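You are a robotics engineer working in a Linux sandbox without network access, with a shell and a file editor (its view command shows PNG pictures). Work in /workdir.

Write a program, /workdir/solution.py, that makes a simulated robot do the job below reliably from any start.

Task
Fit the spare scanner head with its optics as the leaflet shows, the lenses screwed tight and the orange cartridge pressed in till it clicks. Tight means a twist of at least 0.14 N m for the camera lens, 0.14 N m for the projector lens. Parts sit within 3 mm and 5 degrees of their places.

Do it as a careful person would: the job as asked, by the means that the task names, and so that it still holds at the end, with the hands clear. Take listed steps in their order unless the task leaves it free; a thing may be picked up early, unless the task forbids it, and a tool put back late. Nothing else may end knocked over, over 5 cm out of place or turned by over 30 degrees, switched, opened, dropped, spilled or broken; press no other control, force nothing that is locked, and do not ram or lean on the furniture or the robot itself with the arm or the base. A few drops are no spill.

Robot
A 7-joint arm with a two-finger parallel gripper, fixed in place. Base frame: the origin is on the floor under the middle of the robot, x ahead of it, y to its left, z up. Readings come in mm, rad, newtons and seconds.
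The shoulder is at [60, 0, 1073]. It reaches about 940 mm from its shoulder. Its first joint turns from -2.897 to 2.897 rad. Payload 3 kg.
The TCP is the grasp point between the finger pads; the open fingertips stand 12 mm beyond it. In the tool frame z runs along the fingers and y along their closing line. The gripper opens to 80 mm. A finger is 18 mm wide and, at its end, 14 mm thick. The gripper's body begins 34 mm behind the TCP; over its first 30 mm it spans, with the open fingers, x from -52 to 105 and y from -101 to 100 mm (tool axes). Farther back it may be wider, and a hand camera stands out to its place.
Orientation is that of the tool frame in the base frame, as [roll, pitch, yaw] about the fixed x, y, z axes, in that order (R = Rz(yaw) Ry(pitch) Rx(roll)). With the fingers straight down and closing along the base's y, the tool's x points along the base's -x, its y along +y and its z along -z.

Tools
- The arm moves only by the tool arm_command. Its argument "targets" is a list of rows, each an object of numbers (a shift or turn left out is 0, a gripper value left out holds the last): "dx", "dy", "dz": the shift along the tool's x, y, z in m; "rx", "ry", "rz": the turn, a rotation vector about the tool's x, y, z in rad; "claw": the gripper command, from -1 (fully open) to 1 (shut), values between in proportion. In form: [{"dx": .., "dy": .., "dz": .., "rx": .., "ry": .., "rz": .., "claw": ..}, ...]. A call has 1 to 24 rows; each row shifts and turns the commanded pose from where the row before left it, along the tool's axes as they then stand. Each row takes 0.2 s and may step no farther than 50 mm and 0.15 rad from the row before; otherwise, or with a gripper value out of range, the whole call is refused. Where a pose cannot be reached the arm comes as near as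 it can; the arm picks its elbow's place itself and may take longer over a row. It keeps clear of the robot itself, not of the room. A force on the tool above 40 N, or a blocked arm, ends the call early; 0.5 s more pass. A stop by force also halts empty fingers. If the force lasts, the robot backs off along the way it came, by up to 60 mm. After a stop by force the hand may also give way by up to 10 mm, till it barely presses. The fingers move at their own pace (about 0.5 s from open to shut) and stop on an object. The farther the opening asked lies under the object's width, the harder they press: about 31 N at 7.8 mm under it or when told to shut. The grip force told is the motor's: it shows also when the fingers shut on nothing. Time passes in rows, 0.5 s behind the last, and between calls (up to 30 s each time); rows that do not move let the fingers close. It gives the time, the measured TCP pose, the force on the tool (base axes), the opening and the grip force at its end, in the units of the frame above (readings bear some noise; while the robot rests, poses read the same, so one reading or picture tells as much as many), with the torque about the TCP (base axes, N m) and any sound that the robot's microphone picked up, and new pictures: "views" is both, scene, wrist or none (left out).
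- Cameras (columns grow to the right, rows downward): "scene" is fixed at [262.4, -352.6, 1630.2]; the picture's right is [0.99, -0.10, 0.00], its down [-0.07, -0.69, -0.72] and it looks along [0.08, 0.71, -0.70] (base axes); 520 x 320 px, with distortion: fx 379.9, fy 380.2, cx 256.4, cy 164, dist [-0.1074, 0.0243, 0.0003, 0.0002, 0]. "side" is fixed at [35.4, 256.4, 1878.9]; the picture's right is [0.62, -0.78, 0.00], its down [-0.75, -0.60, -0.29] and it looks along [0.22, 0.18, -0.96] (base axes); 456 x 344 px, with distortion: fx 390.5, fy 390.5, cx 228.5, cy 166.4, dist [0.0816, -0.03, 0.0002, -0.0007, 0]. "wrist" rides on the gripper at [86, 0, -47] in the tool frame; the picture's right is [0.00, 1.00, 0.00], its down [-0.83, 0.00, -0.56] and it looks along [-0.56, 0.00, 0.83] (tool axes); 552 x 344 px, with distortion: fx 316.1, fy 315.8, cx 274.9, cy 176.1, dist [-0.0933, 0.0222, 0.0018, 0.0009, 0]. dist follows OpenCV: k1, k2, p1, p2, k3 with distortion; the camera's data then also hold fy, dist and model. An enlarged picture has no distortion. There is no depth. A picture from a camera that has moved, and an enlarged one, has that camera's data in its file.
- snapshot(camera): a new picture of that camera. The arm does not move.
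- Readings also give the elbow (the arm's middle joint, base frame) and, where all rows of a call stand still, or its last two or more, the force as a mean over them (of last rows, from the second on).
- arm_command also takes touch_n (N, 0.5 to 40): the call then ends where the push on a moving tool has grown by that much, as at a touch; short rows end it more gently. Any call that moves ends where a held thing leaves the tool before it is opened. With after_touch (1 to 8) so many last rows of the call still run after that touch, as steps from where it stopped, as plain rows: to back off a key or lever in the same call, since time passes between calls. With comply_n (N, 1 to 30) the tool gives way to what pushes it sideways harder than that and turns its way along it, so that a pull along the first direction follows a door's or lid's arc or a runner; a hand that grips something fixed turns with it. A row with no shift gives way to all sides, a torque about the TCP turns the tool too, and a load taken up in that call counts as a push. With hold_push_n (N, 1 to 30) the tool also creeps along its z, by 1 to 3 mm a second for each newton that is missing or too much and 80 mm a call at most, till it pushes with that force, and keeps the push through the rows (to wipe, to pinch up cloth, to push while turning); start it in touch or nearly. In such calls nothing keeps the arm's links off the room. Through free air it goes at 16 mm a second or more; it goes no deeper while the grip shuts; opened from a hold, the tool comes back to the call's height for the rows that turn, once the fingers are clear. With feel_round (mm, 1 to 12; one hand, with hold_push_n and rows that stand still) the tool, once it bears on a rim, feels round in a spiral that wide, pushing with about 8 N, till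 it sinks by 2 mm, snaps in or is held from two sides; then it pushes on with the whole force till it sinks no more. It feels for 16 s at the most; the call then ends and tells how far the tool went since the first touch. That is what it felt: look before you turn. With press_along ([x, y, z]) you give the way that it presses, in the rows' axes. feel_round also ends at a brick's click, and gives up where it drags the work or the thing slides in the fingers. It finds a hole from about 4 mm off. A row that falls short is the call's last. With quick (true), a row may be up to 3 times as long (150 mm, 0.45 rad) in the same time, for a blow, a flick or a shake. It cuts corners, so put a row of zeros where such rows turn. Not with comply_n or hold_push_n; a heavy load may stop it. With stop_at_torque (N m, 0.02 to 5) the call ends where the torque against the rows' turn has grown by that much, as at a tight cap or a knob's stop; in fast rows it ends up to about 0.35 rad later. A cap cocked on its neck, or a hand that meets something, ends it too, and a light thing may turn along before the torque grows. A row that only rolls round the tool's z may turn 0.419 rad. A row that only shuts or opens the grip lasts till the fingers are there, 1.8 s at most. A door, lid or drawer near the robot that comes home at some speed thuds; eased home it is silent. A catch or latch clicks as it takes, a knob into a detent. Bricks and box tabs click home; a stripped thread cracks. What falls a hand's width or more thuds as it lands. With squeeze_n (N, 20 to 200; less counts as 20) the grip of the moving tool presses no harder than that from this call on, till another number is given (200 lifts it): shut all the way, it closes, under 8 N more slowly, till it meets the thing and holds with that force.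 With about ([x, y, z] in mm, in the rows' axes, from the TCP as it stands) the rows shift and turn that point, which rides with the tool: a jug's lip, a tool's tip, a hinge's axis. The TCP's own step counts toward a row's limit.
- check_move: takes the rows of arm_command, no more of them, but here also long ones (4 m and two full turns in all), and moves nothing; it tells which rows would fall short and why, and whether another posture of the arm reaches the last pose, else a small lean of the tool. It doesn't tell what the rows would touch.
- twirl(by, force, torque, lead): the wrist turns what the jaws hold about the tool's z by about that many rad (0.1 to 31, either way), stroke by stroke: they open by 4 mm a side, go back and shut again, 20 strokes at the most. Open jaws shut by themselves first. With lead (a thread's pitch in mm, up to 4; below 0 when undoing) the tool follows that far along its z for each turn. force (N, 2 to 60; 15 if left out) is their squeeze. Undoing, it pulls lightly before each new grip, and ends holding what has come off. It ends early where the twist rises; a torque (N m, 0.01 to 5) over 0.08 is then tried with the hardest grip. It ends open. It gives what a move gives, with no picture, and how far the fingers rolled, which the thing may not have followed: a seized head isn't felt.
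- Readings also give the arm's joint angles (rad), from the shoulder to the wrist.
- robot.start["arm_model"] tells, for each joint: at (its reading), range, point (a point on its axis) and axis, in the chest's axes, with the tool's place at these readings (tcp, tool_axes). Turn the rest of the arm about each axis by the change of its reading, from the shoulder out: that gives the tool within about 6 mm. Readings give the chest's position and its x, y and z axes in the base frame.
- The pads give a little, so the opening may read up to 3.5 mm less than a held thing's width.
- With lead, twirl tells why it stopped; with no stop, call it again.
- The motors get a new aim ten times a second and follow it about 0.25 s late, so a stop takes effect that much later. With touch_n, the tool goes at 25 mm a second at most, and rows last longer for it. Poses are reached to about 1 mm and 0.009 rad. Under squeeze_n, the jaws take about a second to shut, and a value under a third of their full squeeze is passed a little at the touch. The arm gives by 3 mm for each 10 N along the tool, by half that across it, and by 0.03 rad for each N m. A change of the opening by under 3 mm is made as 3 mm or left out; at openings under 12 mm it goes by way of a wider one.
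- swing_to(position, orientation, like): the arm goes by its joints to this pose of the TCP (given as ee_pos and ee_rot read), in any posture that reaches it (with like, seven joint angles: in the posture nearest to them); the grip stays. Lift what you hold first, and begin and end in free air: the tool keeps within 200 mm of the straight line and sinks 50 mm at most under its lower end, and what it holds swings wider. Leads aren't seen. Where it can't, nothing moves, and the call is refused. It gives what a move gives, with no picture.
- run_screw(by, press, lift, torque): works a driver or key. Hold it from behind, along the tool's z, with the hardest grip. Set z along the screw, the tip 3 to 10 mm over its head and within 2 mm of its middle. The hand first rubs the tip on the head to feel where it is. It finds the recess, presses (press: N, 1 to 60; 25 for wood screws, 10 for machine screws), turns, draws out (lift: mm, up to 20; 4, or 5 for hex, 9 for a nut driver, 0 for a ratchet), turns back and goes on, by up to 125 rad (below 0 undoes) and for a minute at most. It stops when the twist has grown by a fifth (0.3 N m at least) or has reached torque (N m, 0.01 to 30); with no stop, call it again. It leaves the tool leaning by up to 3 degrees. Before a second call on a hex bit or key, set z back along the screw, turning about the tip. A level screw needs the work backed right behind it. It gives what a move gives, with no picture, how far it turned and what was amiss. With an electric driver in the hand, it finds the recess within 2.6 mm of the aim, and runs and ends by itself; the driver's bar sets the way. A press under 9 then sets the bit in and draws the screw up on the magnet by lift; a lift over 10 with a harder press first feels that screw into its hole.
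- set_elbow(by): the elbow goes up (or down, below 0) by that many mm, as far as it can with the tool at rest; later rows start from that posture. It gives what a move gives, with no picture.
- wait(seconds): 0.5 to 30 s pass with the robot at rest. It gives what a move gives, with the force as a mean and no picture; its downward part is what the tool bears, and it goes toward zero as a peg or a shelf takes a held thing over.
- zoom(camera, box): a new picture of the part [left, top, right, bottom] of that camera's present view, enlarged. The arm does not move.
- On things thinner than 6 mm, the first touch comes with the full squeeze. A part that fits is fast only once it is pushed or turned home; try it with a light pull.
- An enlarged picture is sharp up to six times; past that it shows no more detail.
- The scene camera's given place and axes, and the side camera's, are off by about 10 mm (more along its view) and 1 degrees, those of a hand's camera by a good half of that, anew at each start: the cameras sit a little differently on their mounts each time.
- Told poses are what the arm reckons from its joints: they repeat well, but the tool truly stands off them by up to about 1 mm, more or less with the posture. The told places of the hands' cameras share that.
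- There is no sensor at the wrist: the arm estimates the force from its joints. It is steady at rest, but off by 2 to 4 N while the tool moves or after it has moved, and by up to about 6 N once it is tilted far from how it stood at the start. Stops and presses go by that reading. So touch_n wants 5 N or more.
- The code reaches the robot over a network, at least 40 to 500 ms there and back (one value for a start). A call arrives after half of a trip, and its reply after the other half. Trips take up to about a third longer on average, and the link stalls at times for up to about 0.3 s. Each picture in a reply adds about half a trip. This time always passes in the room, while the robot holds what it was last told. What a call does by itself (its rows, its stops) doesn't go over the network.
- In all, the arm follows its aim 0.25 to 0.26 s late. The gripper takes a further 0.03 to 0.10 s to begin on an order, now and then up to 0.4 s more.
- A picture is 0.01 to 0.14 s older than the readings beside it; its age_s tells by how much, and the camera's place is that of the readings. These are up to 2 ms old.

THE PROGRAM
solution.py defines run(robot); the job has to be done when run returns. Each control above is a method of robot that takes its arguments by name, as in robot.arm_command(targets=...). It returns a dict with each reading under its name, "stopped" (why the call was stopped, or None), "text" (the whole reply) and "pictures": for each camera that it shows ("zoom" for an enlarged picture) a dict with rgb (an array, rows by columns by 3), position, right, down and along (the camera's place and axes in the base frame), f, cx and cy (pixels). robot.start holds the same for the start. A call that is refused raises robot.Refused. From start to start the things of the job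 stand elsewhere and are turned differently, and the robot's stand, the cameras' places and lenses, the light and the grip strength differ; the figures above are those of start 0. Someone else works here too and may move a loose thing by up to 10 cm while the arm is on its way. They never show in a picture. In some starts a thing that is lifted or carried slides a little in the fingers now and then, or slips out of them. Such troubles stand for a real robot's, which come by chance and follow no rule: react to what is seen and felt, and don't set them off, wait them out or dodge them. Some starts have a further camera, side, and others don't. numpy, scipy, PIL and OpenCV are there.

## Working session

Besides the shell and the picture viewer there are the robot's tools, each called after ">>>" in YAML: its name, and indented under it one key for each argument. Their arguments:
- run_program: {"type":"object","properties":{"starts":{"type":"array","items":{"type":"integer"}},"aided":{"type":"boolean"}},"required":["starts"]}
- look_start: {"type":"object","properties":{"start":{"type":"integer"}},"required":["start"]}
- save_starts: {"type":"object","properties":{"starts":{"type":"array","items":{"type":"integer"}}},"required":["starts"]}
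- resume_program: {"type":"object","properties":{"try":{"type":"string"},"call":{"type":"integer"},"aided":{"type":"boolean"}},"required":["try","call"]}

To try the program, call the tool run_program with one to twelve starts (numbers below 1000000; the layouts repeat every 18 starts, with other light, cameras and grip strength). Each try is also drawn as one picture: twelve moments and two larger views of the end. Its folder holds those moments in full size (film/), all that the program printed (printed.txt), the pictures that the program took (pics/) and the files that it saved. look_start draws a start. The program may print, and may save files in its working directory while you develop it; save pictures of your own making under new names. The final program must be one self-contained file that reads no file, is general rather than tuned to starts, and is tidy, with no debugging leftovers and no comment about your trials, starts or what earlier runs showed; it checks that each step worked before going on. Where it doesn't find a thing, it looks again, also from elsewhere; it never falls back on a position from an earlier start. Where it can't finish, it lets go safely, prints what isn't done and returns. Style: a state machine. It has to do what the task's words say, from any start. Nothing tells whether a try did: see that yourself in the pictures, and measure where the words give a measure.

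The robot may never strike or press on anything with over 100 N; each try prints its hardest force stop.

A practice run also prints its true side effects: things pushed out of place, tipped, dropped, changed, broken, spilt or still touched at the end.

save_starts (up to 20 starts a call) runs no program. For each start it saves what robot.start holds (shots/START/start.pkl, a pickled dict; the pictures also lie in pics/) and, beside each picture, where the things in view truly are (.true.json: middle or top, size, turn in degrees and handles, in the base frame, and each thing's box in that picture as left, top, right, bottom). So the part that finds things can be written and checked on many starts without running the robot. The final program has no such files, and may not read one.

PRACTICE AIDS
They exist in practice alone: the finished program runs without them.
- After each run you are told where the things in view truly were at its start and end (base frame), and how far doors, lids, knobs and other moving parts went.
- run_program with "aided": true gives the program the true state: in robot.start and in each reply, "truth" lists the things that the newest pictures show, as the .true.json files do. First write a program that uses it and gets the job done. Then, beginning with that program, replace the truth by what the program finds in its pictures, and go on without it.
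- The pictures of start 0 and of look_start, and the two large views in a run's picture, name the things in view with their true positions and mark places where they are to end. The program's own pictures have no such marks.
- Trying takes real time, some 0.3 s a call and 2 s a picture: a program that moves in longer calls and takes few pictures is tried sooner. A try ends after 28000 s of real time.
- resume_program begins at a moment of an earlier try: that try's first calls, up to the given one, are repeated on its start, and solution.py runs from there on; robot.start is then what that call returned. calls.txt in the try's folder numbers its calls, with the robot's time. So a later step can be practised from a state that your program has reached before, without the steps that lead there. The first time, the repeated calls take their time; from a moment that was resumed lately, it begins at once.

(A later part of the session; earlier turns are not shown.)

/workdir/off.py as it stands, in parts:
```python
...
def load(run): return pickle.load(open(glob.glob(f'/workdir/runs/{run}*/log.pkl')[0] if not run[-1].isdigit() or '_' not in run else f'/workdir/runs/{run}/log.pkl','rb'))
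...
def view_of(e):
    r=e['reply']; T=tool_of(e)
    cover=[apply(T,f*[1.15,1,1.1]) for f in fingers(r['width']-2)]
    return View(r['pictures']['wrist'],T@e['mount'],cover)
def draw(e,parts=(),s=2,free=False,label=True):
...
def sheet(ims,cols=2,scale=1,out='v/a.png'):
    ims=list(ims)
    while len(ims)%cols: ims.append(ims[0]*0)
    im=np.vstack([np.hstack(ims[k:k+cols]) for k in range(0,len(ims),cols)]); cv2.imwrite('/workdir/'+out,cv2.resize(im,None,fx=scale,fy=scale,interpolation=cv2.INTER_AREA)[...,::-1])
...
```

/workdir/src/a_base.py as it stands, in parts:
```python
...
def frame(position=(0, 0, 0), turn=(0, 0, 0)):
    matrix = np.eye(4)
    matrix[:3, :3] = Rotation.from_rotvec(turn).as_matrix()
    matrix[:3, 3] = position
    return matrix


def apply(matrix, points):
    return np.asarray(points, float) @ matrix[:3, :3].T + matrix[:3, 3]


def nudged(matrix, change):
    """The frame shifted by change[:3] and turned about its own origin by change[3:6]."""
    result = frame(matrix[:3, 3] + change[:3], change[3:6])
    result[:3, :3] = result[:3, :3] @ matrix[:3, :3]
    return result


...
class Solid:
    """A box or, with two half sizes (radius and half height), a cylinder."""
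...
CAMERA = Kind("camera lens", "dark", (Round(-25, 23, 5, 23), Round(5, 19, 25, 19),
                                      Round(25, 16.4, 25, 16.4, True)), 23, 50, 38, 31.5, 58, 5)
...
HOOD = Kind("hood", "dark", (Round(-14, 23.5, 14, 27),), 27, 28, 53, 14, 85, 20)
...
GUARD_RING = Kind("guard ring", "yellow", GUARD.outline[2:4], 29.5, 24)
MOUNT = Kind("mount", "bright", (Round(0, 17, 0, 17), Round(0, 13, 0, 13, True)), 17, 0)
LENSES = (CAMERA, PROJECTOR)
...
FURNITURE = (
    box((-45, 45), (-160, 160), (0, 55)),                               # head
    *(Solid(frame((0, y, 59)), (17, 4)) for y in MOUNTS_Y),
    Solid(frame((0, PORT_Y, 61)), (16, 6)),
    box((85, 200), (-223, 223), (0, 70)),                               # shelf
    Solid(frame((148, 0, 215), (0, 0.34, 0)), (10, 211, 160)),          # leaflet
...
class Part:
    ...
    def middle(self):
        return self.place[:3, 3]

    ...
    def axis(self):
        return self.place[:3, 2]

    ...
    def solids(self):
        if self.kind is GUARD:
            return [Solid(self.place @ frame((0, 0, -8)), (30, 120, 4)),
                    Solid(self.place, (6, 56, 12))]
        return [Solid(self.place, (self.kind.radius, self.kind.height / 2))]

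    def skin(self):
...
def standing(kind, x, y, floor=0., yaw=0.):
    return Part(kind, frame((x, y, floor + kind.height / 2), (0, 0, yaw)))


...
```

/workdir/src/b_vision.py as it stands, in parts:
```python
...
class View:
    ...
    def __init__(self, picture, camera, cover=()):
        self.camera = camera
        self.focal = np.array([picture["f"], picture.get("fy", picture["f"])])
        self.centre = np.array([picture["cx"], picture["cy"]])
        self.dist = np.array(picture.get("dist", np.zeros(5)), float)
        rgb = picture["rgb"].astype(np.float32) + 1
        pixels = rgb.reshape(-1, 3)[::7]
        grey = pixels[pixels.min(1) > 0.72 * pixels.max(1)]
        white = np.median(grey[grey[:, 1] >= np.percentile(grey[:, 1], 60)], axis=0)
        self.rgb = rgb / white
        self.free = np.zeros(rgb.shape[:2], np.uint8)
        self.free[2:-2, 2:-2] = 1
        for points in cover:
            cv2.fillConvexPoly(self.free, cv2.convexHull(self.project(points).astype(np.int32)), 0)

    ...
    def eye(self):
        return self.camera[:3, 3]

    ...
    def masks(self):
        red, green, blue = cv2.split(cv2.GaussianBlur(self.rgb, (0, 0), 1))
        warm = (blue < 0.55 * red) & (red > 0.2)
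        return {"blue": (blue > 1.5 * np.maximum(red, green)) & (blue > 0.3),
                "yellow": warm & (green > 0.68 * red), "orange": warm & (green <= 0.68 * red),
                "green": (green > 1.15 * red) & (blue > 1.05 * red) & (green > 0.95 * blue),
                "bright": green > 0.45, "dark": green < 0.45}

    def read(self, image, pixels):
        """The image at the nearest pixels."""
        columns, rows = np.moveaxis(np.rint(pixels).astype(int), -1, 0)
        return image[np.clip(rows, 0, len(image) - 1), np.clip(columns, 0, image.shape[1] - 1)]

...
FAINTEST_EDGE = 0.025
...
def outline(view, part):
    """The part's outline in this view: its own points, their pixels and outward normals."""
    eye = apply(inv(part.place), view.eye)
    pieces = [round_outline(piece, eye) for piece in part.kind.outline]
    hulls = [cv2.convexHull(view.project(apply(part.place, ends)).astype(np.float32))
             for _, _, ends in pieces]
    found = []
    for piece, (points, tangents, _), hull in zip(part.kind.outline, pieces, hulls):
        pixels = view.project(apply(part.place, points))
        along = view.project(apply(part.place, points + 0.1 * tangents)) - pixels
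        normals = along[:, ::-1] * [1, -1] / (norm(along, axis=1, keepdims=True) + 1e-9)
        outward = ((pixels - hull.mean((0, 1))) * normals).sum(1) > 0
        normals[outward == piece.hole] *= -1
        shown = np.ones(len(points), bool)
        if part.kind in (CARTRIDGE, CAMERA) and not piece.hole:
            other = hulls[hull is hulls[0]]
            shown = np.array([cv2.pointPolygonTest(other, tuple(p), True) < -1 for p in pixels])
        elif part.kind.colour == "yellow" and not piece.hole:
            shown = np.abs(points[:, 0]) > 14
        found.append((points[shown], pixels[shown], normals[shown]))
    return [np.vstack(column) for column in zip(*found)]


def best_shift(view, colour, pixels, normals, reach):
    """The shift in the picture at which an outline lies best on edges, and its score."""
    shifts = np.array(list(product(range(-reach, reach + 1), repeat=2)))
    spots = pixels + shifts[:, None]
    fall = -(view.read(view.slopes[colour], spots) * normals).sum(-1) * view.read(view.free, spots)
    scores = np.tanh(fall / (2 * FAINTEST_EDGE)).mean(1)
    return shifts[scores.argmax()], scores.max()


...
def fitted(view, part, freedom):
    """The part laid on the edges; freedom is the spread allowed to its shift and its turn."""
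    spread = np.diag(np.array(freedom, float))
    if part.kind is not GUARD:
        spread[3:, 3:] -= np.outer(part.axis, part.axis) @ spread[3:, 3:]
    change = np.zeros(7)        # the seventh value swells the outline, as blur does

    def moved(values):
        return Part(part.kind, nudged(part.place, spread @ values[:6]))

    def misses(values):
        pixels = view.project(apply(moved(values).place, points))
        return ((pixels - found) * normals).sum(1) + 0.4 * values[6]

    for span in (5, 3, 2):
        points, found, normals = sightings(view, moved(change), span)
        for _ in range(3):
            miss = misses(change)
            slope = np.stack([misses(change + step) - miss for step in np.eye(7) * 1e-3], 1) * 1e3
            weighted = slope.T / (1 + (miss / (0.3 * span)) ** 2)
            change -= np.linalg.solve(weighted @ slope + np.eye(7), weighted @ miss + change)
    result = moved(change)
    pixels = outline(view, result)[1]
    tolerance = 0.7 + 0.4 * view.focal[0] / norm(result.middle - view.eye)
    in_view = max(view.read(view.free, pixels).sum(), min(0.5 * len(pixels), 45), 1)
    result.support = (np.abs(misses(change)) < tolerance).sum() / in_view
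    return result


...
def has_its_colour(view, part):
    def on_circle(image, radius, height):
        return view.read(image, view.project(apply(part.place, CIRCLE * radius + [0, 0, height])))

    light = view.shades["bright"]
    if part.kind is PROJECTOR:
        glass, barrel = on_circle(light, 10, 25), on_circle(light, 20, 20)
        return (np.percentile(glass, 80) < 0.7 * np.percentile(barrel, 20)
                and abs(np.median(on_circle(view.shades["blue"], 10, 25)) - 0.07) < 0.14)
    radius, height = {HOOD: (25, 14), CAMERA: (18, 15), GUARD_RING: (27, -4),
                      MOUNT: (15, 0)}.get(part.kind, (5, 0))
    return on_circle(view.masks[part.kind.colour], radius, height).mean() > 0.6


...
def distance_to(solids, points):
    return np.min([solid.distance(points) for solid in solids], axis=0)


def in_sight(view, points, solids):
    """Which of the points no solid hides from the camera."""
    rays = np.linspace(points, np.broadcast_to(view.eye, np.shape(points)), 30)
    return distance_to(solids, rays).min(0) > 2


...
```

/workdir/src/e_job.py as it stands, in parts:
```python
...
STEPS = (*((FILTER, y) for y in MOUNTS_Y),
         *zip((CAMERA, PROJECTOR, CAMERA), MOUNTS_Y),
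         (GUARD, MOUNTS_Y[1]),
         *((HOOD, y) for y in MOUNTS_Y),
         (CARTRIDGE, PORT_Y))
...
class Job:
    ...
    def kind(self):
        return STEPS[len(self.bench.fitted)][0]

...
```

View /workdir/v/a.png

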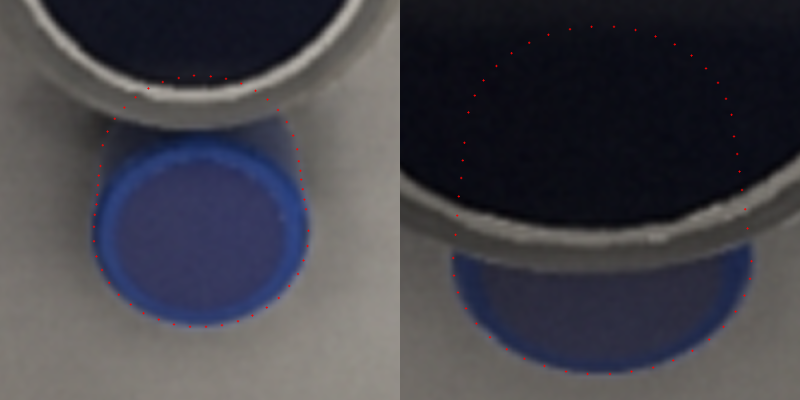

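```bash
cd /workdir && python3 - <<'E'
p='/workdir/src/a_base.py'; s=open(p).read()
s=s.replace('''        return [Solid(self.place, (self.kind.radius, self.kind.height / 2))]
''','''        rounds = CAMERA.outline[:2] if self.kind in LENSES else self.kind.outline
        return [Solid(self.place @ frame((0, 0, (piece.low + piece.high) / 2)),
                      (piece.high_radius, (piece.high - piece.low) / 2)) for piece in rounds]
''')
open(p,'w').write(s)

p='/workdir/src/b_vision.py'; s=open(p).read()
s=s.replace('''        self.free = np.zeros(rgb.shape[:2], np.uint8)
''','''        self.screens = []       # solids that may hide what is looked for
        self.free = np.zeros(rgb.shape[:2], np.uint8)
''')
s=s.replace('''            shown = np.abs(points[:, 0]) > 14
''','''            shown = np.abs(points[:, 0]) > 14
        if view.screens:
            shown &= in_sight(view, apply(part.place, points), view.screens, -0.3)
''')
s=s.replace('''def in_sight(view, points, solids):
    """Which of the points no solid hides from the camera."""
    rays = np.linspace(points, np.broadcast_to(view.eye, np.shape(points)), 30)
    return distance_to(solids, rays).min(0) > 2
''','''def in_sight(eye, points, solids, margin=2.):
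    """Which of the points no solid hides from the eye."""
    rays = points + np.linspace(0, 1, 30)[:, None, None] ** 2 * (eye - points)
    return distance_to(solids, rays).min(0) > margin
''').replace("in_sight(view, ","in_sight(view.eye, ")
s=s.replace('''    radius, height = {HOOD: (25, 14), CAMERA: (18, 15), GUARD_RING: (27, -4),
                      MOUNT: (15, 0)}.get(part.kind, (5, 0))
''','''    if part.kind is MOUNT and on_circle(view.masks["green"], 29, -7).mean() < 0.4:
        return False
    radius, height = {HOOD: (25, 14), CAMERA: (18, 15), GUARD_RING: (27, -4),
                      MOUNT: (15, 0)}.get(part.kind, (5, 0))
''')
s=s.replace("    scores = np.tanh(fall / (2 * FAINTEST_EDGE)).mean(1)","    scores = np.tanh(fall / (2 * FAINTEST_EDGE)).sum(1) / max(len(pixels), 1)")
s=s.replace('''    in_view = max(view.read(view.free, pixels).sum(), min(0.5 * len(pixels), 45), 1)''','''    in_view = max(view.read(view.free, pixels).sum(), min(0.5 * len(pixels), 45), 12)''')
open(p,'w').write(s)
p='/workdir/src/d_plan.py'; s=open(p).read()
s=s.replace("in_sight(view, ","in_sight(view.eye, ")
open(p,'w').write(s)
E
cat > t9.py <<'E'
from off import *
import collections
SEATED=(0.6,0.6,3,0.04,0.04,0.005)
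def seats():
    out=[standing(k,0,y,k.seat-3*(k in LENSES)) for k,y in STEPS]; return out
R=collections.defaultdict(list); ims=[]
for run in sorted(glob.glob('runs/01[45]*')):
    L=pickle.load(open(run+'/log.pkl','rb')); S=seats()
    for e in L:
        if e['state']=='inspect':
            v=view_of(e); k=e['step']; p=S[k]; v.screens=[*FURNITURE[:5],*(s for q in S[:k] for s in q.solids())]
            row=[]
            for ch in (np.zeros(6),np.array([0,0,-5,0,0,0]),np.array([0,0,-2,0.12,0,0])):
                p2=Part(p.kind,nudged(p.place,ch)); q=fitted(v,p2,SEATED); row+=[q.support,q.middle[2]-p2.middle[2],np.arccos(min(1,q.axis@p2.axis))]
            R[p.kind.name].append(row)
            if run.endswith('start5') and k in (1,3,4,6,8) or run.endswith('start1') and k==10: ims.append(draw(e,[fitted(v,p,SEATED)],s=1))
for k,r in R.items(): print(k,len(r)); print(np.percentile(r,[0,10,50,100],axis=0))
sheet(ims,3,0.9)
E
python3 t9.py
```

```text
filter 40
[[ 0.93 -1.22  0.    0.93  3.2   0.    0.93  0.67  0.01]
 [ 0.93 -0.74  0.    0.97  3.74  0.    0.96  1.17  0.02]
 [ 1.   -0.2   0.    1.    4.27  0.    0.97  1.67  0.03]
 [ 1.04  0.58  0.01  1.    5.07  0.01  1.    2.44  0.04]]
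camera lens 26
[[ 0.76 -3.2   0.04  0.31 -0.52  0.01  0.31 -1.    0.02]
 [ 0.78 -2.82  0.05  0.57  0.79  0.03  0.55 -0.71  0.06]
 [ 0.82 -2.45  0.05  0.82  2.16  0.05  0.63  0.49  0.09]
 [ 0.89 -1.4   0.06  0.87  3.3   0.07  0.86  2.9   0.13]]
projector lens 13
[[ 1.   -1.87  0.03  1.    2.52  0.03  1.    0.25  0.11]
 [ 1.   -1.33  0.03  1.    3.16  0.03  1.    0.74  0.11]
 [ 1.   -1.07  0.03  1.    3.39  0.03  1.    1.03  0.11]
 [ 1.   -0.57  0.04  1.    3.87  0.05  1.    1.49  0.12]]
guard 13
[[0.76 0.71 0.   0.75 5.45 0.   0.57 2.03 0.06]
 [0.81 0.72 0.   0.81 5.54 0.   0.63 2.65 0.08]
 [0.84 1.02 0.01 0.84 5.8  0.01 0.74 2.91 0.1 ]
 [0.97 1.67 0.01 0.95 6.25 0.01 0.95 3.79 0.12]]
hood 38
[[ 0.4  -0.48  0.    0.28 -0.54  0.01  0.23 -1.95  0.01]
 [ 0.41 -0.15  0.    0.31 -0.26  0.01  0.37  1.5   0.02]
 [ 0.52  0.3   0.01  0.39  0.24  0.02  0.43  2.17  0.04]
 [ 0.78  1.02  0.02  0.74  4.99  0.09  0.66  3.25  0.06]]
cartridge 12
[[ 1.   -1.18  0.    1.    3.11  0.01  0.97  1.83  0.05]
 [ 1.   -0.68  0.    1.    3.52  0.01  0.98  2.15  0.05]
 [ 1.   -0.5   0.01  1.    3.77  0.01  1.    2.43  0.06]
 [ 1.   -0.01  0.02  1.    4.34  0.02  1.03  2.87  0.07]]
```

View /workdir/v/a.png

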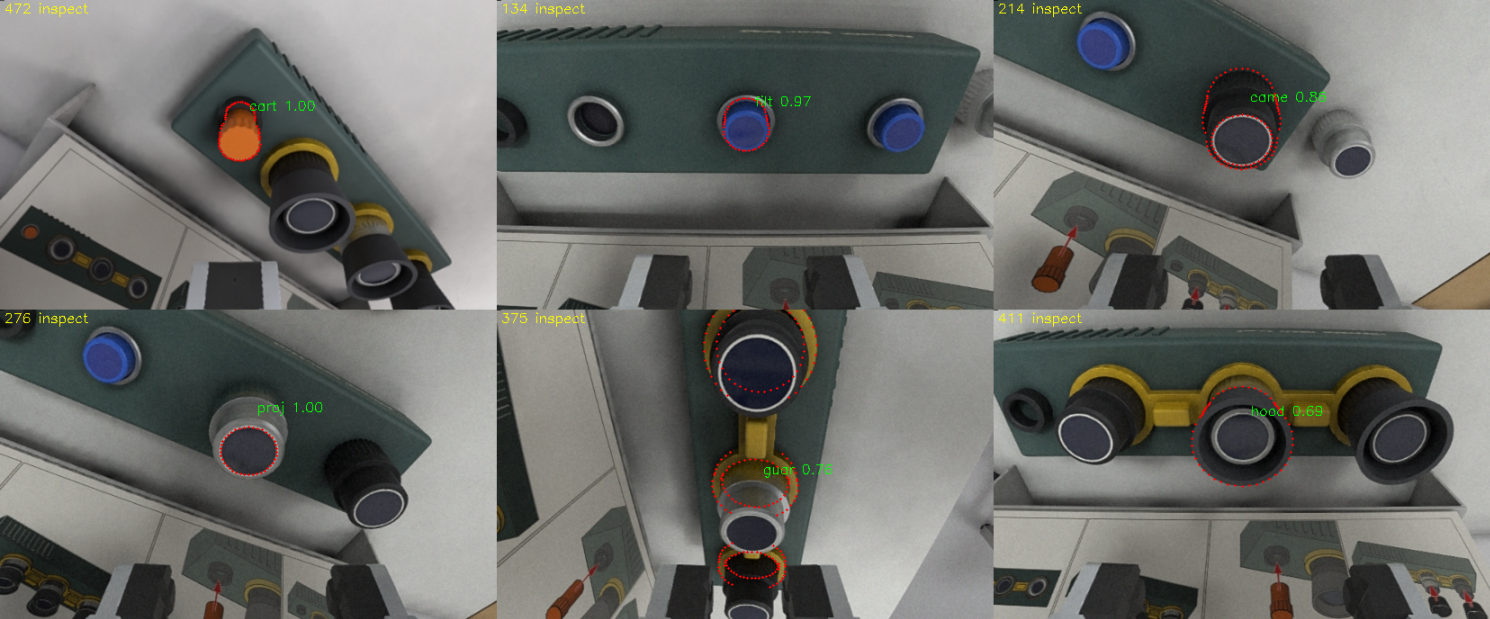

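```bash
cd /workdir && wc -l src/*.py && cat build.sh && cat src/a_base.py
```

```text
  196 src/a_base.py
  295 src/b_vision.py
  183 src/c_arm.py
  224 src/d_plan.py
   68 src/dev.py
  334 src/e_job.py
   24 src/x1.py
 1324 total
#!/bin/bash
cd /workdir; cat src/a_base.py src/b_vision.py src/c_arm.py src/d_plan.py src/e_job.py > final.py
if [ "$1" = final ]; then cp final.py solution.py; else cat final.py src/dev.py > solution.py; fi
python3 -m py_compile solution.py && wc -l solution.py
"""Fit the spare scanner head: filters, lenses, guard, hoods and drying cartridge.

Lengths are in mm and angles in rad. Places are kept in the bench frame: its origin is on
the table under the middle of the head, x points to the wall, y to the left and z up.
A tool pose is [x, y, z, yaw, pitch, roll]; with all angles zero the fingers point down and
the hand camera is on the robot's side, and a positive pitch raises that camera.
"""
from dataclasses import dataclass
from functools import cached_property
from itertools import combinations, product

import cv2
import numpy as np
from numpy.linalg import inv, norm
from scipy.ndimage import gaussian_filter1d, map_coordinates
from scipy.optimize import least_squares
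from scipy.spatial.transform import Rotation


class Setback(Exception):
    """A step did not go as it should; the program takes stock and tries again."""


# ---------------------------------------------------------------- geometry

UP, YAW, PITCH = np.eye(6)[2:5]


def frame(position=(0, 0, 0), turn=(0, 0, 0)):
    matrix = np.eye(4)
    matrix[:3, :3] = Rotation.from_rotvec(turn).as_matrix()
    matrix[:3, 3] = position
    return matrix


def apply(matrix, points):
    return np.asarray(points, float) @ matrix[:3, :3].T + matrix[:3, 3]


def nudged(matrix, change):
    """The frame shifted by change[:3] and turned about its own origin by change[3:6]."""
    result = frame(matrix[:3, 3] + change[:3], change[3:6])
    result[:3, :3] = result[:3, :3] @ matrix[:3, :3]
    return result


def tool_frame(pose):
    matrix = frame(pose[:3])
    matrix[:3, :3] = Rotation.from_euler("ZYX", [pose[3], np.pi + pose[4], pose[5]]).as_matrix()
    return matrix


def tool_pose(matrix, near_yaw):
    yaw, pitch, roll = Rotation.from_matrix(np.diag([-1., 1, -1]) @ matrix[:3, :3]).as_euler("ZYX")
    return np.r_[matrix[:3, 3], near_yaw + wrap(-yaw - near_yaw), pitch, roll]


def wrap(angle):
    return (angle + np.pi) % (2 * np.pi) - np.pi


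def heading(vector):
    return np.arctan2(vector[1], vector[0])


def between(start, goal, step, turn):
    """Evenly spaced poses after start, up to goal."""
    change = goal - start
    count = max(1, int(np.ceil(max(norm(change[:3]) / step, norm(change[3:]) / turn))))
    return [start + change * (k + 1) / count for k in range(count)]


@dataclass
class Solid:
    """A box or, with two half sizes (radius and half height), a cylinder."""
    place: np.ndarray
    half: tuple

    def distance(self, points):
        local = np.abs((points - self.place[:3, 3]) @ self.place[:3, :3])
        if len(self.half) == 2:
            local = np.stack([np.hypot(local[..., 0], local[..., 1]), local[..., 2]], -1)
        outside = local - self.half
        return norm(np.maximum(outside, 0), axis=-1) + np.minimum(outside.max(-1), 0)

    def skin(self, spacing=12):
        """Points spread over the surface."""
        half = self.half if len(self.half) == 3 else (self.half[0], *self.half)
        grid = np.array(list(product(*(np.linspace(-h, h, int(2 * h / spacing) + 2) for h in half))))
        points = grid[np.isclose(np.abs(grid), half).any(1)]
        if len(self.half) == 2:
            points[:, :2] /= np.maximum(norm(points[:, :2], axis=1, keepdims=True) / half[0], 1)
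        return apply(self.place, points)


def box(x, y, z):
    spans = np.array([x, y, z], float)
    return Solid(frame(spans.mean(1)), tuple(np.ptp(spans, axis=1) / 2))


# ---------------------------------------------------------------- the things of the job

@dataclass(frozen=True)
class Round:
    """A cone, a hole through one, or a flat disc, about the z axis of a part."""
    low: float
    low_radius: float
    high: float
    high_radius: float
    hole: bool = False
    offset: float = 0.


@dataclass(frozen=True)
class Kind:
    name: str
    colour: str
    outline: tuple      # what is looked for, with heights from the middle of the part
    radius: float
    height: float
    width: float = 0.   # between the pads
    tips: float = 0.    # height of the fingertips over the underside, in the grip
    seat: float = 0.    # height of the underside once the part is set in
    entry: float = 0.   # how far above that it can catch on a rim


FILTER = Kind("filter", "blue", (Round(-9, 12.5, 9, 12.5),), 12.5, 18, 25, 10, 55, 8)
CAMERA = Kind("camera lens", "dark", (Round(-25, 23, 5, 23), Round(5, 19, 25, 19),
                                      Round(25, 16.4, 25, 16.4, True)), 23, 50, 38, 31.5, 58, 5)
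PROJECTOR = Kind("projector lens", "dark", (Round(25, 15, 25, 15),), 23, 50, 38, 31.5, 58, 5)
HOOD = Kind("hood", "dark", (Round(-14, 23.5, 14, 27),), 27, 28, 53, 14, 85, 20)
CARTRIDGE = Kind("cartridge", "orange", (Round(-19, 10, 7, 10), Round(7, 12, 19, 12)),
                 12, 38, 24, 26, 55, 12)
GUARD = Kind("guard", "yellow", tuple(Round(-12, radius, -4, radius, radius < 25, offset)
                                      for offset in (-90, 0, 90) for radius in (24, 29.5)),
             29.5, 24, 12, 15, 55, 50)
GUARD_RING = Kind("guard ring", "yellow", GUARD.outline[2:4], 29.5, 24)
MOUNT = Kind("mount", "bright", (Round(0, 17, 0, 17), Round(0, 13, 0, 13, True)), 17, 0)
LENSES = (CAMERA, PROJECTOR)

USUAL_TABLE_HEIGHT = 740
TABLE_HALF = (200, 545)
MOUNT_PITCH, MOUNT_HEIGHT = 90, 62
MOUNTS_Y, PORT_Y = (115, 25, -65), -130
TAB_OFFSET, TAB_LENGTH = 45, 24
THREAD_TURNS, THREAD_DEPTH = 3, 3
FURNITURE = (
    box((-45, 45), (-160, 160), (0, 55)),                               # head
    *(Solid(frame((0, y, 59)), (17, 4)) for y in MOUNTS_Y),
    Solid(frame((0, PORT_Y, 61)), (16, 6)),
    box((85, 200), (-223, 223), (0, 70)),                               # shelf
    Solid(frame((148, 0, 215), (0, 0.34, 0)), (10, 211, 160)),          # leaflet
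    box((200, 600), (-900, 900), (0, 900)),                             # wall
)


@dataclass(eq=False)
class Part:
    kind: Kind
    place: np.ndarray       # origin in its middle, z along its axis
    support: float = 1.     # share of its outline that lies on edges in the picture

    @property
    def middle(self):
        return self.place[:3, 3]

    @property
    def axis(self):
        return self.place[:3, 2]

    @property
    def upright(self):
        return self.axis[2] > 0.9

    def solids(self):
        if self.kind is GUARD:
            return [Solid(self.place @ frame((0, 0, -8)), (30, 120, 4)),
                    Solid(self.place, (6, 56, 12))]
        rounds = CAMERA.outline[:2] if self.kind in LENSES else self.kind.outline
        return [Solid(self.place @ frame((0, 0, (piece.low + piece.high) / 2)),
                      (piece.high_radius, (piece.high - piece.low) / 2)) for piece in rounds]

    def skin(self):
        return np.vstack([solid.skin(8) for solid in self.solids()])

    def seen_from(self, matrix):
        return Part(self.kind, matrix @ self.place)


def standing(kind, x, y, floor=0., yaw=0.):
    return Part(kind, frame((x, y, floor + kind.height / 2), (0, 0, yaw)))


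def lying(kind, x, y, yaw):
    """The part on its side, its top end toward yaw."""
    return Part(kind, frame((x, y, kind.radius - 1), (0, 0, yaw)) @ frame(turn=(0, 1.49, 0)))
```

```bash
cd /workdir && cat src/b_vision.py
```

```text
# ---------------------------------------------------------------- vision

class View:
    """A picture, balanced to the white of the room, and its camera's frame."""

    def __init__(self, picture, camera, cover=()):
        self.camera = camera
        self.focal = np.array([picture["f"], picture.get("fy", picture["f"])])
        self.centre = np.array([picture["cx"], picture["cy"]])
        self.dist = np.array(picture.get("dist", np.zeros(5)), float)
        rgb = picture["rgb"].astype(np.float32) + 1
        pixels = rgb.reshape(-1, 3)[::7]
        grey = pixels[pixels.min(1) > 0.72 * pixels.max(1)]
        white = np.median(grey[grey[:, 1] >= np.percentile(grey[:, 1], 60)], axis=0)
        self.rgb = rgb / white
        self.screens = []       # solids that may hide what is looked for
        self.free = np.zeros(rgb.shape[:2], np.uint8)
        self.free[2:-2, 2:-2] = 1
        for points in cover:
            cv2.fillConvexPoly(self.free, cv2.convexHull(self.project(points).astype(np.int32)), 0)

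    @property
    def eye(self):
        return self.camera[:3, 3]

    def project(self, points):
        local = (points - self.eye) @ self.camera[:3, :3]
        flat = np.clip(local[..., :2] / np.maximum(local[..., 2:], 1), -2, 2)
        square = (flat * flat).sum(-1, keepdims=True)
        k1, k2, p1, p2, k3 = self.dist
        skew = np.array([p2, p1])
        gain = 1 + square * (k1 + square * (k2 + square * k3)) + 2 * (flat @ skew)[..., None]
        return (flat * gain + square * skew) * self.focal + self.centre

    def on_plane(self, pixels, height):
        """Where the rays through these pixels meet a level plane."""
        flat = (np.reshape(pixels, (-1, 1, 2)) - self.centre) / self.focal
        flat = cv2.undistortPoints(flat, np.eye(3), self.dist)[:, 0]
        rays = np.c_[flat, np.ones(len(flat))] @ self.camera[:3, :3].T
        return self.eye + rays * ((height - self.eye[2]) / np.minimum(rays[:, 2:], -0.01))

    @cached_property
    def shades(self):
        """For each colour, an image that is high on things of that colour."""
        red, green, blue = cv2.split(self.rgb)
        light = (red + green + blue) / 3
        return {"blue": blue - (red + green) / 2, "yellow": (red + green) / 2 - blue,
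                "orange": red - (green + blue) / 2, "bright": light, "dark": -light}

    @cached_property
    def slopes(self):
        smooth = {name: cv2.GaussianBlur(shade, (0, 0), 1.2) for name, shade in self.shades.items()}
        return {name: np.stack(np.gradient(shade)[::-1], -1) for name, shade in smooth.items()}

    @cached_property
    def masks(self):
        red, green, blue = cv2.split(cv2.GaussianBlur(self.rgb, (0, 0), 1))
        warm = (blue < 0.55 * red) & (red > 0.2)
        return {"blue": (blue > 1.5 * np.maximum(red, green)) & (blue > 0.3),
                "yellow": warm & (green > 0.68 * red), "orange": warm & (green <= 0.68 * red),
                "green": (green > 1.15 * red) & (blue > 1.05 * red) & (green > 0.95 * blue),
                "bright": green > 0.45, "dark": green < 0.45}

    def read(self, image, pixels):
        """The image at the nearest pixels."""
        columns, rows = np.moveaxis(np.rint(pixels).astype(int), -1, 0)
        return image[np.clip(rows, 0, len(image) - 1), np.clip(columns, 0, image.shape[1] - 1)]

    def edges(self, colour, pixels, normals, span):
        """Along each normal: how far off the colour ends, and how sharply."""
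        steps = np.arange(-span - 2, span + 2.1, 0.5)
        spots = pixels[:, None] + steps[:, None] * normals[:, None]
        values = map_coordinates(self.shades[colour], [spots[..., 1], spots[..., 0]],
                                 order=1, mode="nearest")
        fall = -2 * gaussian_filter1d(values, 1.4, axis=1, order=1)
        peak = (fall[:, 1:-1] >= fall[:, :-2]) & (fall[:, 1:-1] > fall[:, 2:])
        best = (peak * fall[:, 1:-1] * np.exp(-(steps[1:-1] / span) ** 2)).argmax(1)
        rows = np.arange(len(pixels))
        before, top, after = (fall[rows, best + k] for k in range(3))
        shift = np.clip((after - before) / (2 * (2 * top - before - after) + 1e-9), -1, 1)
        return steps[best + 1] + shift / 2, top * peak[rows, best]


ANGLES = np.linspace(0, 2 * np.pi, 40, endpoint=False)
CIRCLE = np.stack([np.cos(ANGLES), np.sin(ANGLES), 0 * ANGLES], 1)
TANGENTS = np.cross([0, 0, 1], CIRCLE)
FAINTEST_EDGE = 0.025


def round_outline(piece, eye):
    """Points and tangents on the silhouette of a Round, and its two end circles."""
    low = CIRCLE * piece.low_radius + [0, piece.offset, piece.low]
    high = CIRCLE * piece.high_radius + [0, piece.offset, piece.high]
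    if piece.low == piece.high:
        return high, TANGENTS, high
    facing = (np.cross(TANGENTS, high - low) * (eye - low)).sum(1)
    front = (facing > 0) != piece.hole
    on_low, on_high = front != (eye[2] < piece.low), front != (eye[2] > piece.high)
    points, tangents = [low[on_low], high[on_high]], [TANGENTS[on_low], TANGENTS[on_high]]
    if not piece.hole:
        count = int(abs(piece.high - piece.low) / 3)
        for k in np.flatnonzero(front != np.roll(front, 1)):
            share = facing[k] / (facing[k] - facing[k - 1])
            start, end = (ring[k] + share * (ring[k - 1] - ring[k]) for ring in (low, high))
            points.append(np.linspace(start, end, count + 2)[1:-1])
            tangents.append(np.tile((end - start) / norm(end - start), (count, 1)))
    return np.vstack(points), np.vstack(tangents), np.vstack([low, high])


def outline(view, part):
    """The part's outline in this view: its own points, their pixels and outward normals."""
    eye = apply(inv(part.place), view.eye)
    pieces = [round_outline(piece, eye) for piece in part.kind.outline]
    hulls = [cv2.convexHull(view.project(apply(part.place, ends)).astype(np.float32))
             for _, _, ends in pieces]
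    found = []
    for piece, (points, tangents, _), hull in zip(part.kind.outline, pieces, hulls):
        pixels = view.project(apply(part.place, points))
        along = view.project(apply(part.place, points + 0.1 * tangents)) - pixels
        normals = along[:, ::-1] * [1, -1] / (norm(along, axis=1, keepdims=True) + 1e-9)
        outward = ((pixels - hull.mean((0, 1))) * normals).sum(1) > 0
        normals[outward == piece.hole] *= -1
        shown = np.ones(len(points), bool)
        if part.kind in (CARTRIDGE, CAMERA) and not piece.hole:
            other = hulls[hull is hulls[0]]
            shown = np.array([cv2.pointPolygonTest(other, tuple(p), True) < -1 for p in pixels])
        elif part.kind.colour == "yellow" and not piece.hole:
            shown = np.abs(points[:, 0]) > 14
        if view.screens:
            shown &= in_sight(view.eye, apply(part.place, points), view.screens, -0.3)
        found.append((points[shown], pixels[shown], normals[shown]))
    return [np.vstack(column) for column in zip(*found)]


def best_shift(view, colour, pixels, normals, reach):
    """The shift in the picture at which an outline lies best on edges, and its score."""
    shifts = np.array(list(product(range(-reach, reach + 1), repeat=2)))
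    spots = pixels + shifts[:, None]
    fall = -(view.read(view.slopes[colour], spots) * normals).sum(-1) * view.read(view.free, spots)
    scores = np.tanh(fall / (2 * FAINTEST_EDGE)).sum(1) / max(len(pixels), 1)
    return shifts[scores.argmax()], scores.max()


def slid(view, part, reach):
    """The part moved on its level to where its outline matches best within reach pixels."""
    _, pixels, normals = outline(view, part)
    shift, score = best_shift(view, part.kind.colour, pixels, normals, reach)
    place = part.place.copy()
    place[:3, 3] = view.on_plane(view.project(part.middle) + shift, part.middle[2])[0]
    return Part(part.kind, place, score)


def sightings(view, part, span):
    """The edges found near the outline: the part's points, the edge pixels, their normals."""
    points, pixels, normals = outline(view, part)
    offsets, strength = view.edges(part.kind.colour, pixels, normals, span)
    good = (strength > FAINTEST_EDGE) & (view.read(view.free, pixels) > 0)
    return points[good], (pixels + offsets[:, None] * normals)[good], normals[good]


def fitted(view, part, freedom):
    """The part laid on the edges; freedom is the spread allowed to its shift and its turn."""
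    spread = np.diag(np.array(freedom, float))
    if part.kind is not GUARD:
        spread[3:, 3:] -= np.outer(part.axis, part.axis) @ spread[3:, 3:]
    change = np.zeros(7)        # the seventh value swells the outline, as blur does

    def moved(values):
        return Part(part.kind, nudged(part.place, spread @ values[:6]))

    def misses(values):
        pixels = view.project(apply(moved(values).place, points))
        return ((pixels - found) * normals).sum(1) + 0.4 * values[6]

    for span in (5, 3, 2):
        points, found, normals = sightings(view, moved(change), span)
        for _ in range(3):
            miss = misses(change)
            slope = np.stack([misses(change + step) - miss for step in np.eye(7) * 1e-3], 1) * 1e3
            weighted = slope.T / (1 + (miss / (0.3 * span)) ** 2)
            change -= np.linalg.solve(weighted @ slope + np.eye(7), weighted @ miss + change)
    result = moved(change)
    pixels = outline(view, result)[1]
    tolerance = 0.7 + 0.4 * view.focal[0] / norm(result.middle - view.eye)
    in_view = max(view.read(view.free, pixels).sum(), min(0.5 * len(pixels), 45), 12)
    result.support = (np.abs(misses(change)) < tolerance).sum() / in_view
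    return result


ON_TABLE = (20, 20, 0, 0, 0, 0.3)


def candidates(view, kind, allowed, floor=0., on_side=False):
    """Things of this kind in the view, the clearest first, at places that allowed() accepts."""
    height, width = view.free.shape
    grid = np.array(list(product(range(6, width, 12), range(6, height, 12))))
    reach = 31 if kind in (HOOD, GUARD_RING, MOUNT, CAMERA) else 9
    near = cv2.dilate(view.masks[kind.colour] * view.free, np.ones((reach, reach), np.uint8))
    grid = grid[view.read(near, grid) > 0]
    if not len(grid):
        return []
    level = np.mean([piece.high for piece in kind.outline]) + kind.height / 2
    spots = view.on_plane(grid, floor + (kind.radius if on_side else level))
    guesses = []
    for x, y, _ in spots[allowed(spots)]:
        shapes = ([lying(kind, x, y, yaw) for yaw in np.arange(12) * np.pi / 6] if on_side
                  else [standing(kind, x, y, floor)])
        guesses += [slid(view, shape, 7) for shape in shapes]
    tried, found = [], []
    for guess in sorted(guesses, key=lambda part: -part.support):
        if guess.support > 0.3 and not any(
                norm(guess.middle - other.middle) < 10 and guess.axis @ other.axis > 0.5
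                for other in tried):
            tried.append(guess)
            found.append(fitted(view, slid(view, guess, 3), ON_TABLE))
    return distinct([part for part in found if part.support > 0.65 and has_its_colour(view, part)])


def has_its_colour(view, part):
    def on_circle(image, radius, height):
        return view.read(image, view.project(apply(part.place, CIRCLE * radius + [0, 0, height])))

    light = view.shades["bright"]
    if part.kind is PROJECTOR:
        glass, barrel = on_circle(light, 10, 25), on_circle(light, 20, 20)
        return (np.percentile(glass, 80) < 0.7 * np.percentile(barrel, 20)
                and abs(np.median(on_circle(view.shades["blue"], 10, 25)) - 0.07) < 0.14)
    if part.kind is MOUNT and on_circle(view.masks["green"], 29, -7).mean() < 0.4:
        return False
    radius, height = {HOOD: (25, 14), CAMERA: (18, 15), GUARD_RING: (27, -4),
                      MOUNT: (15, 0)}.get(part.kind, (5, 0))
    return on_circle(view.masks[part.kind.colour], radius, height).mean() > 0.6


def distinct(parts):
    """The best supported of those parts that claim the same place."""
    kept = []
    for part in sorted(parts, key=lambda part: -part.support):
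        if all(norm((part.middle - other.middle)[:2]) > 0.7 * (part.kind.radius + other.kind.radius)
               for other in kept):
            kept.append(part)
    return kept


def row_of_three(rings):
    """The middle and the heading of three rings in a row at the mounts' pitch, or None."""
    for first, last in combinations([ring.middle for ring in rings], 2):
        middle = (first + last) / 2
        if (abs(norm(last - first) / (2 * MOUNT_PITCH) - 1) < 0.08
                and any(norm(ring.middle - middle) < 6 for ring in rings)):
            return middle, heading(last - first)
    return None


def green_blocks(view):
    """Middle and long-axis heading of each green patch that has the size of the head."""
    mask = cv2.morphologyEx(view.masks["green"].astype(np.uint8), cv2.MORPH_OPEN, np.ones((3, 3)))
    for contour in cv2.findContours(mask, cv2.RETR_EXTERNAL, cv2.CHAIN_APPROX_NONE)[0]:
        points = view.on_plane(contour, USUAL_TABLE_HEIGHT + 35)[:, :2].astype(np.float32)
        middle, (length, width), angle = cv2.minAreaRect(points)
        if length < width:
            length, width, angle = width, length, angle + 90
        if 250 < length < 450 and 70 < width < 190 and 300 < norm(middle) < 900:
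            yield abs(length - 335), np.array(middle), np.radians(angle)


def distance_to(solids, points):
    return np.min([solid.distance(points) for solid in solids], axis=0)


def in_sight(eye, points, solids, margin=2.):
    """Which of the points no solid hides from the eye."""
    rays = points + np.linspace(0, 1, 30)[:, None, None] ** 2 * (eye - points)
    return distance_to(solids, rays).min(0) > margin


def parts_in(view, kinds, fixtures):
    """The loose parts of these kinds that the view shows on the table."""
    def open_table(points):
        return (np.abs(points[:, :2]) < TABLE_HALF).all(1) & in_sight(view.eye, points, fixtures)

    found = []
    for kind in kinds:
        if kind is GUARD:
            row = row_of_three(candidates(view, GUARD_RING, open_table))
            if row:
                guard = standing(GUARD, *row[0][:2], yaw=row[1] % np.pi - np.pi / 2)
                found.append(fitted(view, guard, ON_TABLE))
        else:
            found += candidates(view, kind, open_table)
            if kind is CARTRIDGE:
                found += candidates(view, kind, open_table, on_side=True)
    return distinct([part for part in found if part.support > 0.65 and open_table(part.middle[None])[0]])
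```

```bash
cd /workdir && cat src/c_arm.py
```

```text
# ---------------------------------------------------------------- the arm

FULLY_OPEN = 80
UPPER_ARM, FOREARM, FOREARM_DIP, WRIST_BACK, WRIST_SIDE = 326.6, 392.8, 0.21, 207, 88
HAND_BODY = np.vstack([solid.skin(14) for solid in (
    box((-19, 19), (-101, 101), (-100, -34)),
    box((-26, 26), (-70, 70), (-100, -55)),
    box((-32, 32), (-45, 45), (-110, -75)),
    Solid(frame((0, 0, -180)), (46, 70)),
    box((-33, 33), (-90, -40), (-210, -120)),
    box((72, 108), (-16, 16), (-78, -37)),       # camera
    box((-52, 72), (-12, 12), (-85, -40)))])


def fingers(opening):
    """Points on each of the two fingers, in the tool frame."""
    finger = np.array([[x * (9 + 1.5 * up), opening / 2 + y * (14 + 12 * up), 12 - 46 * up]
                       for x, y, up in product((-1, 0, 1), (0, 0.5, 1), np.linspace(0, 1, 8))])
    return finger, finger * [1, -1, 1]


def camera_frame(picture):
    matrix = frame(picture["position"])
    matrix[:3, :3] = np.array([picture["right"], picture["down"], picture["along"]]).T
    return matrix


def claw(opening):
    return float(np.clip(1 - 2 * opening / FULLY_OPEN, -1, 1))


class Arm:
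    """Moves and looks in the bench frame, and keeps track of the commanded pose."""

    def __init__(self, robot):
        self.robot = robot
        self.reply = robot.start
        self.sounds = ""
        self.bench = np.eye(4)
        self.aim = tool_pose(self.tool, 0)
        self.mount = inv(self.tool) @ camera_frame(robot.start["pictures"]["wrist"])
        self.shoulder = np.add(robot.start["chest position"], robot.start["arm_model"]["point"][1])

    @property
    def tool(self):
        turn = Rotation.from_euler("xyz", self.reply["ee_rot"]).as_rotvec()
        return inv(self.bench) @ frame(self.reply["ee_pos"], turn)

    @property
    def pose(self):
        return tool_pose(self.tool, self.aim[3])

    @property
    def width(self):
        return self.reply["width"]

    def shift_bench(self, change):
        """Let the bench frame be this frame from now on."""
        self.bench = self.bench @ change
        self.shoulder = apply(inv(change), self.shoulder)
        self.aim = tool_pose(inv(change) @ tool_frame(self.aim), self.aim[3] - heading(change[:, 0]))

    def bearing(self, point):
        return heading(point[:3] - self.shoulder)

    def posture(self, pose):
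        """With the elbow up: the wrist's place, and its bend in and across the plane of the arm."""
        tool = tool_frame(pose)
        wrist = behind = apply(tool, [0, 0, -WRIST_BACK])
        for _ in range(3):
            reach = wrist - self.shoulder
            plane = frame(turn=(0, 0, heading(reach)))[:3, :3]
            ahead, across, up = tool[:3, 2] @ plane
            cosine = (reach @ reach + FOREARM ** 2 - UPPER_ARM ** 2) / (2 * norm(reach) * FOREARM)
            slope = np.arcsin(reach[2] / norm(reach)) - np.arccos(min(cosine, 1)) - FOREARM_DIP
            bend = wrap(slope - np.arctan2(up, ahead))
            slope += max(0.2 - bend, 0)
            forearm = plane @ [np.cos(slope), 0, np.sin(slope)]
            inward = tool[:3, 2] * (forearm @ tool[:3, 2]) - forearm
            wrist = behind + WRIST_SIDE * inward / norm(inward)
        return wrist, bend, across

    def reaches(self, pose, ease=0.):
        """Whether the arm takes this pose, with ease (rad) to spare in its wrist."""
        wrist, bend, across = self.posture(pose)
        last_joint = self.bearing(pose) - pose[3]
        last_joint -= wrap(heading(apply(inv(tool_frame(pose)), wrist)) + last_joint)
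        return (norm(wrist - self.shoulder) < UPPER_ARM + FOREARM - 4 - 60 * max(ease, 0)
                and (bend > 0.12 + ease / 2 or (abs(across) < 0.08 and bend > ease - 0.4))
                and abs(last_joint + 0.785) < 2.78 - ease)

    def rows(self, poses):
        frames = [tool_frame(pose) for pose in (self.aim, *poses)]
        steps = [inv(before) @ after for before, after in zip(frames, frames[1:])]
        return [dict(zip(("dx", "dy", "dz", "rx", "ry", "rz"),
                         [*(step[:3, 3] / 1000).tolist(),
                          *Rotation.from_matrix(step[:3, :3]).as_rotvec().tolist()]))
                for step in steps]

    def can_follow(self, poses):
        """Whether the robot itself finds this path within reach."""
        path = [pose for start, goal in zip((self.aim, *poses), poses)
                for pose in between(start, goal, 400, 0.9)]
        try:
            return "fall short" not in self.robot.check_move(targets=self.rows(path))["text"]
        except self.robot.Refused:
            return False

    def command(self, rows, goal, **options):
        """Run the rows, which lead to goal. Tells whether they ran to their end."""
        self.reply = self.robot.arm_command(targets=rows, **options)
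        self.sounds += str(self.reply.get("heard", ""))
        self.aim = np.array(goal, float)
        yielding = self.reply["stopped"] or "hold_push_n" in options
        self.aim += (self.pose - self.aim) * (1 if yielding else 0.3)
        return not self.reply["stopped"]

    def advance(self, goal, step=45, opening=None, **options):
        """Go straight to goal. Tells whether nothing stopped the arm."""
        poses = between(self.aim, np.asarray(goal, float), step, 0.14)
        while poses:
            rows = self.rows(poses[:24])
            if opening is not None:
                rows[0]["claw"] = claw(opening)
            if not self.command(rows, poses[:24][-1], **options):
                return False
            poses = poses[24:]
        return True

    def move(self, goal, **options):
        if not self.advance(goal, **options):
            raise Setback(f"the arm was stopped: {self.reply['stopped']}")

    def roll(self, angle, step, **options):
        """Turn the hand clockwise about its own axis. Tells whether nothing stopped it."""
        count = int(np.ceil(abs(angle) / step))
        return self.command([{"rz": angle / count}] * count, self.aim - angle * YAW, **options)

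    def grip(self, opening):
        self.command([{"claw": claw(opening)}], self.aim)

    def look(self):
        """A picture from the hand camera, with the fingers masked."""
        self.command([{}], self.aim, views="wrist")
        cover = [apply(self.tool, finger * [1.15, 1, 1.1]) for finger in fingers(self.width - 2)]
        return View(self.reply["pictures"]["wrist"], self.tool @ self.mount, cover)

    def calibrate(self, shots):
        """From (view, tool frame) pairs of the mounts, correct the camera's place and the bench."""
        rings = [standing(MOUNT, 0, y, MOUNT_HEIGHT) for y in MOUNTS_Y]
        spread = np.r_[[6] * 3, [0.015] * 3, [20] * 3, 0, 0, 0.05, [0.1] * 3 * len(shots)]

        def pose_cameras(values):
            change = values * spread
            for (view, tool), slack in zip(shots, change[12:].reshape(-1, 3)):
                view.camera = (frame(slack) @ inv(frame(change[6:9], change[9:12])) @ tool
                               @ nudged(self.mount, change))

        def misses(values):
            pose_cameras(values)
            return np.concatenate([values] + [((view.project(points) - found) * normals).sum(1)
                                              for view, points, found, normals in seen])

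        values = np.zeros(len(spread))
        for reach, span in ((16, 3), (0, 3), (0, 2)):
            pose_cameras(values)
            seen = []
            for (view, _), ring in product(shots, rings):
                match = slid(view, ring, reach)
                points, found, normals = sightings(view, match, span)
                if match.support > 0.6 and len(points) > 50:
                    seen.append((view, apply(ring.place, points), found, normals))
            if len(seen) < 2 * len(shots):
                raise Setback("the mounts were not seen clearly")
            fit = least_squares(misses, values, loss="soft_l1", f_scale=1.5)
            values = fit.x
        if np.median(np.abs(fit.fun)) > 0.8:
            raise Setback("the pictures of the mounts do not agree")
        change = values * spread
        self.mount = nudged(self.mount, change)
        self.shift_bench(frame(change[6:9], change[9:12]))
```

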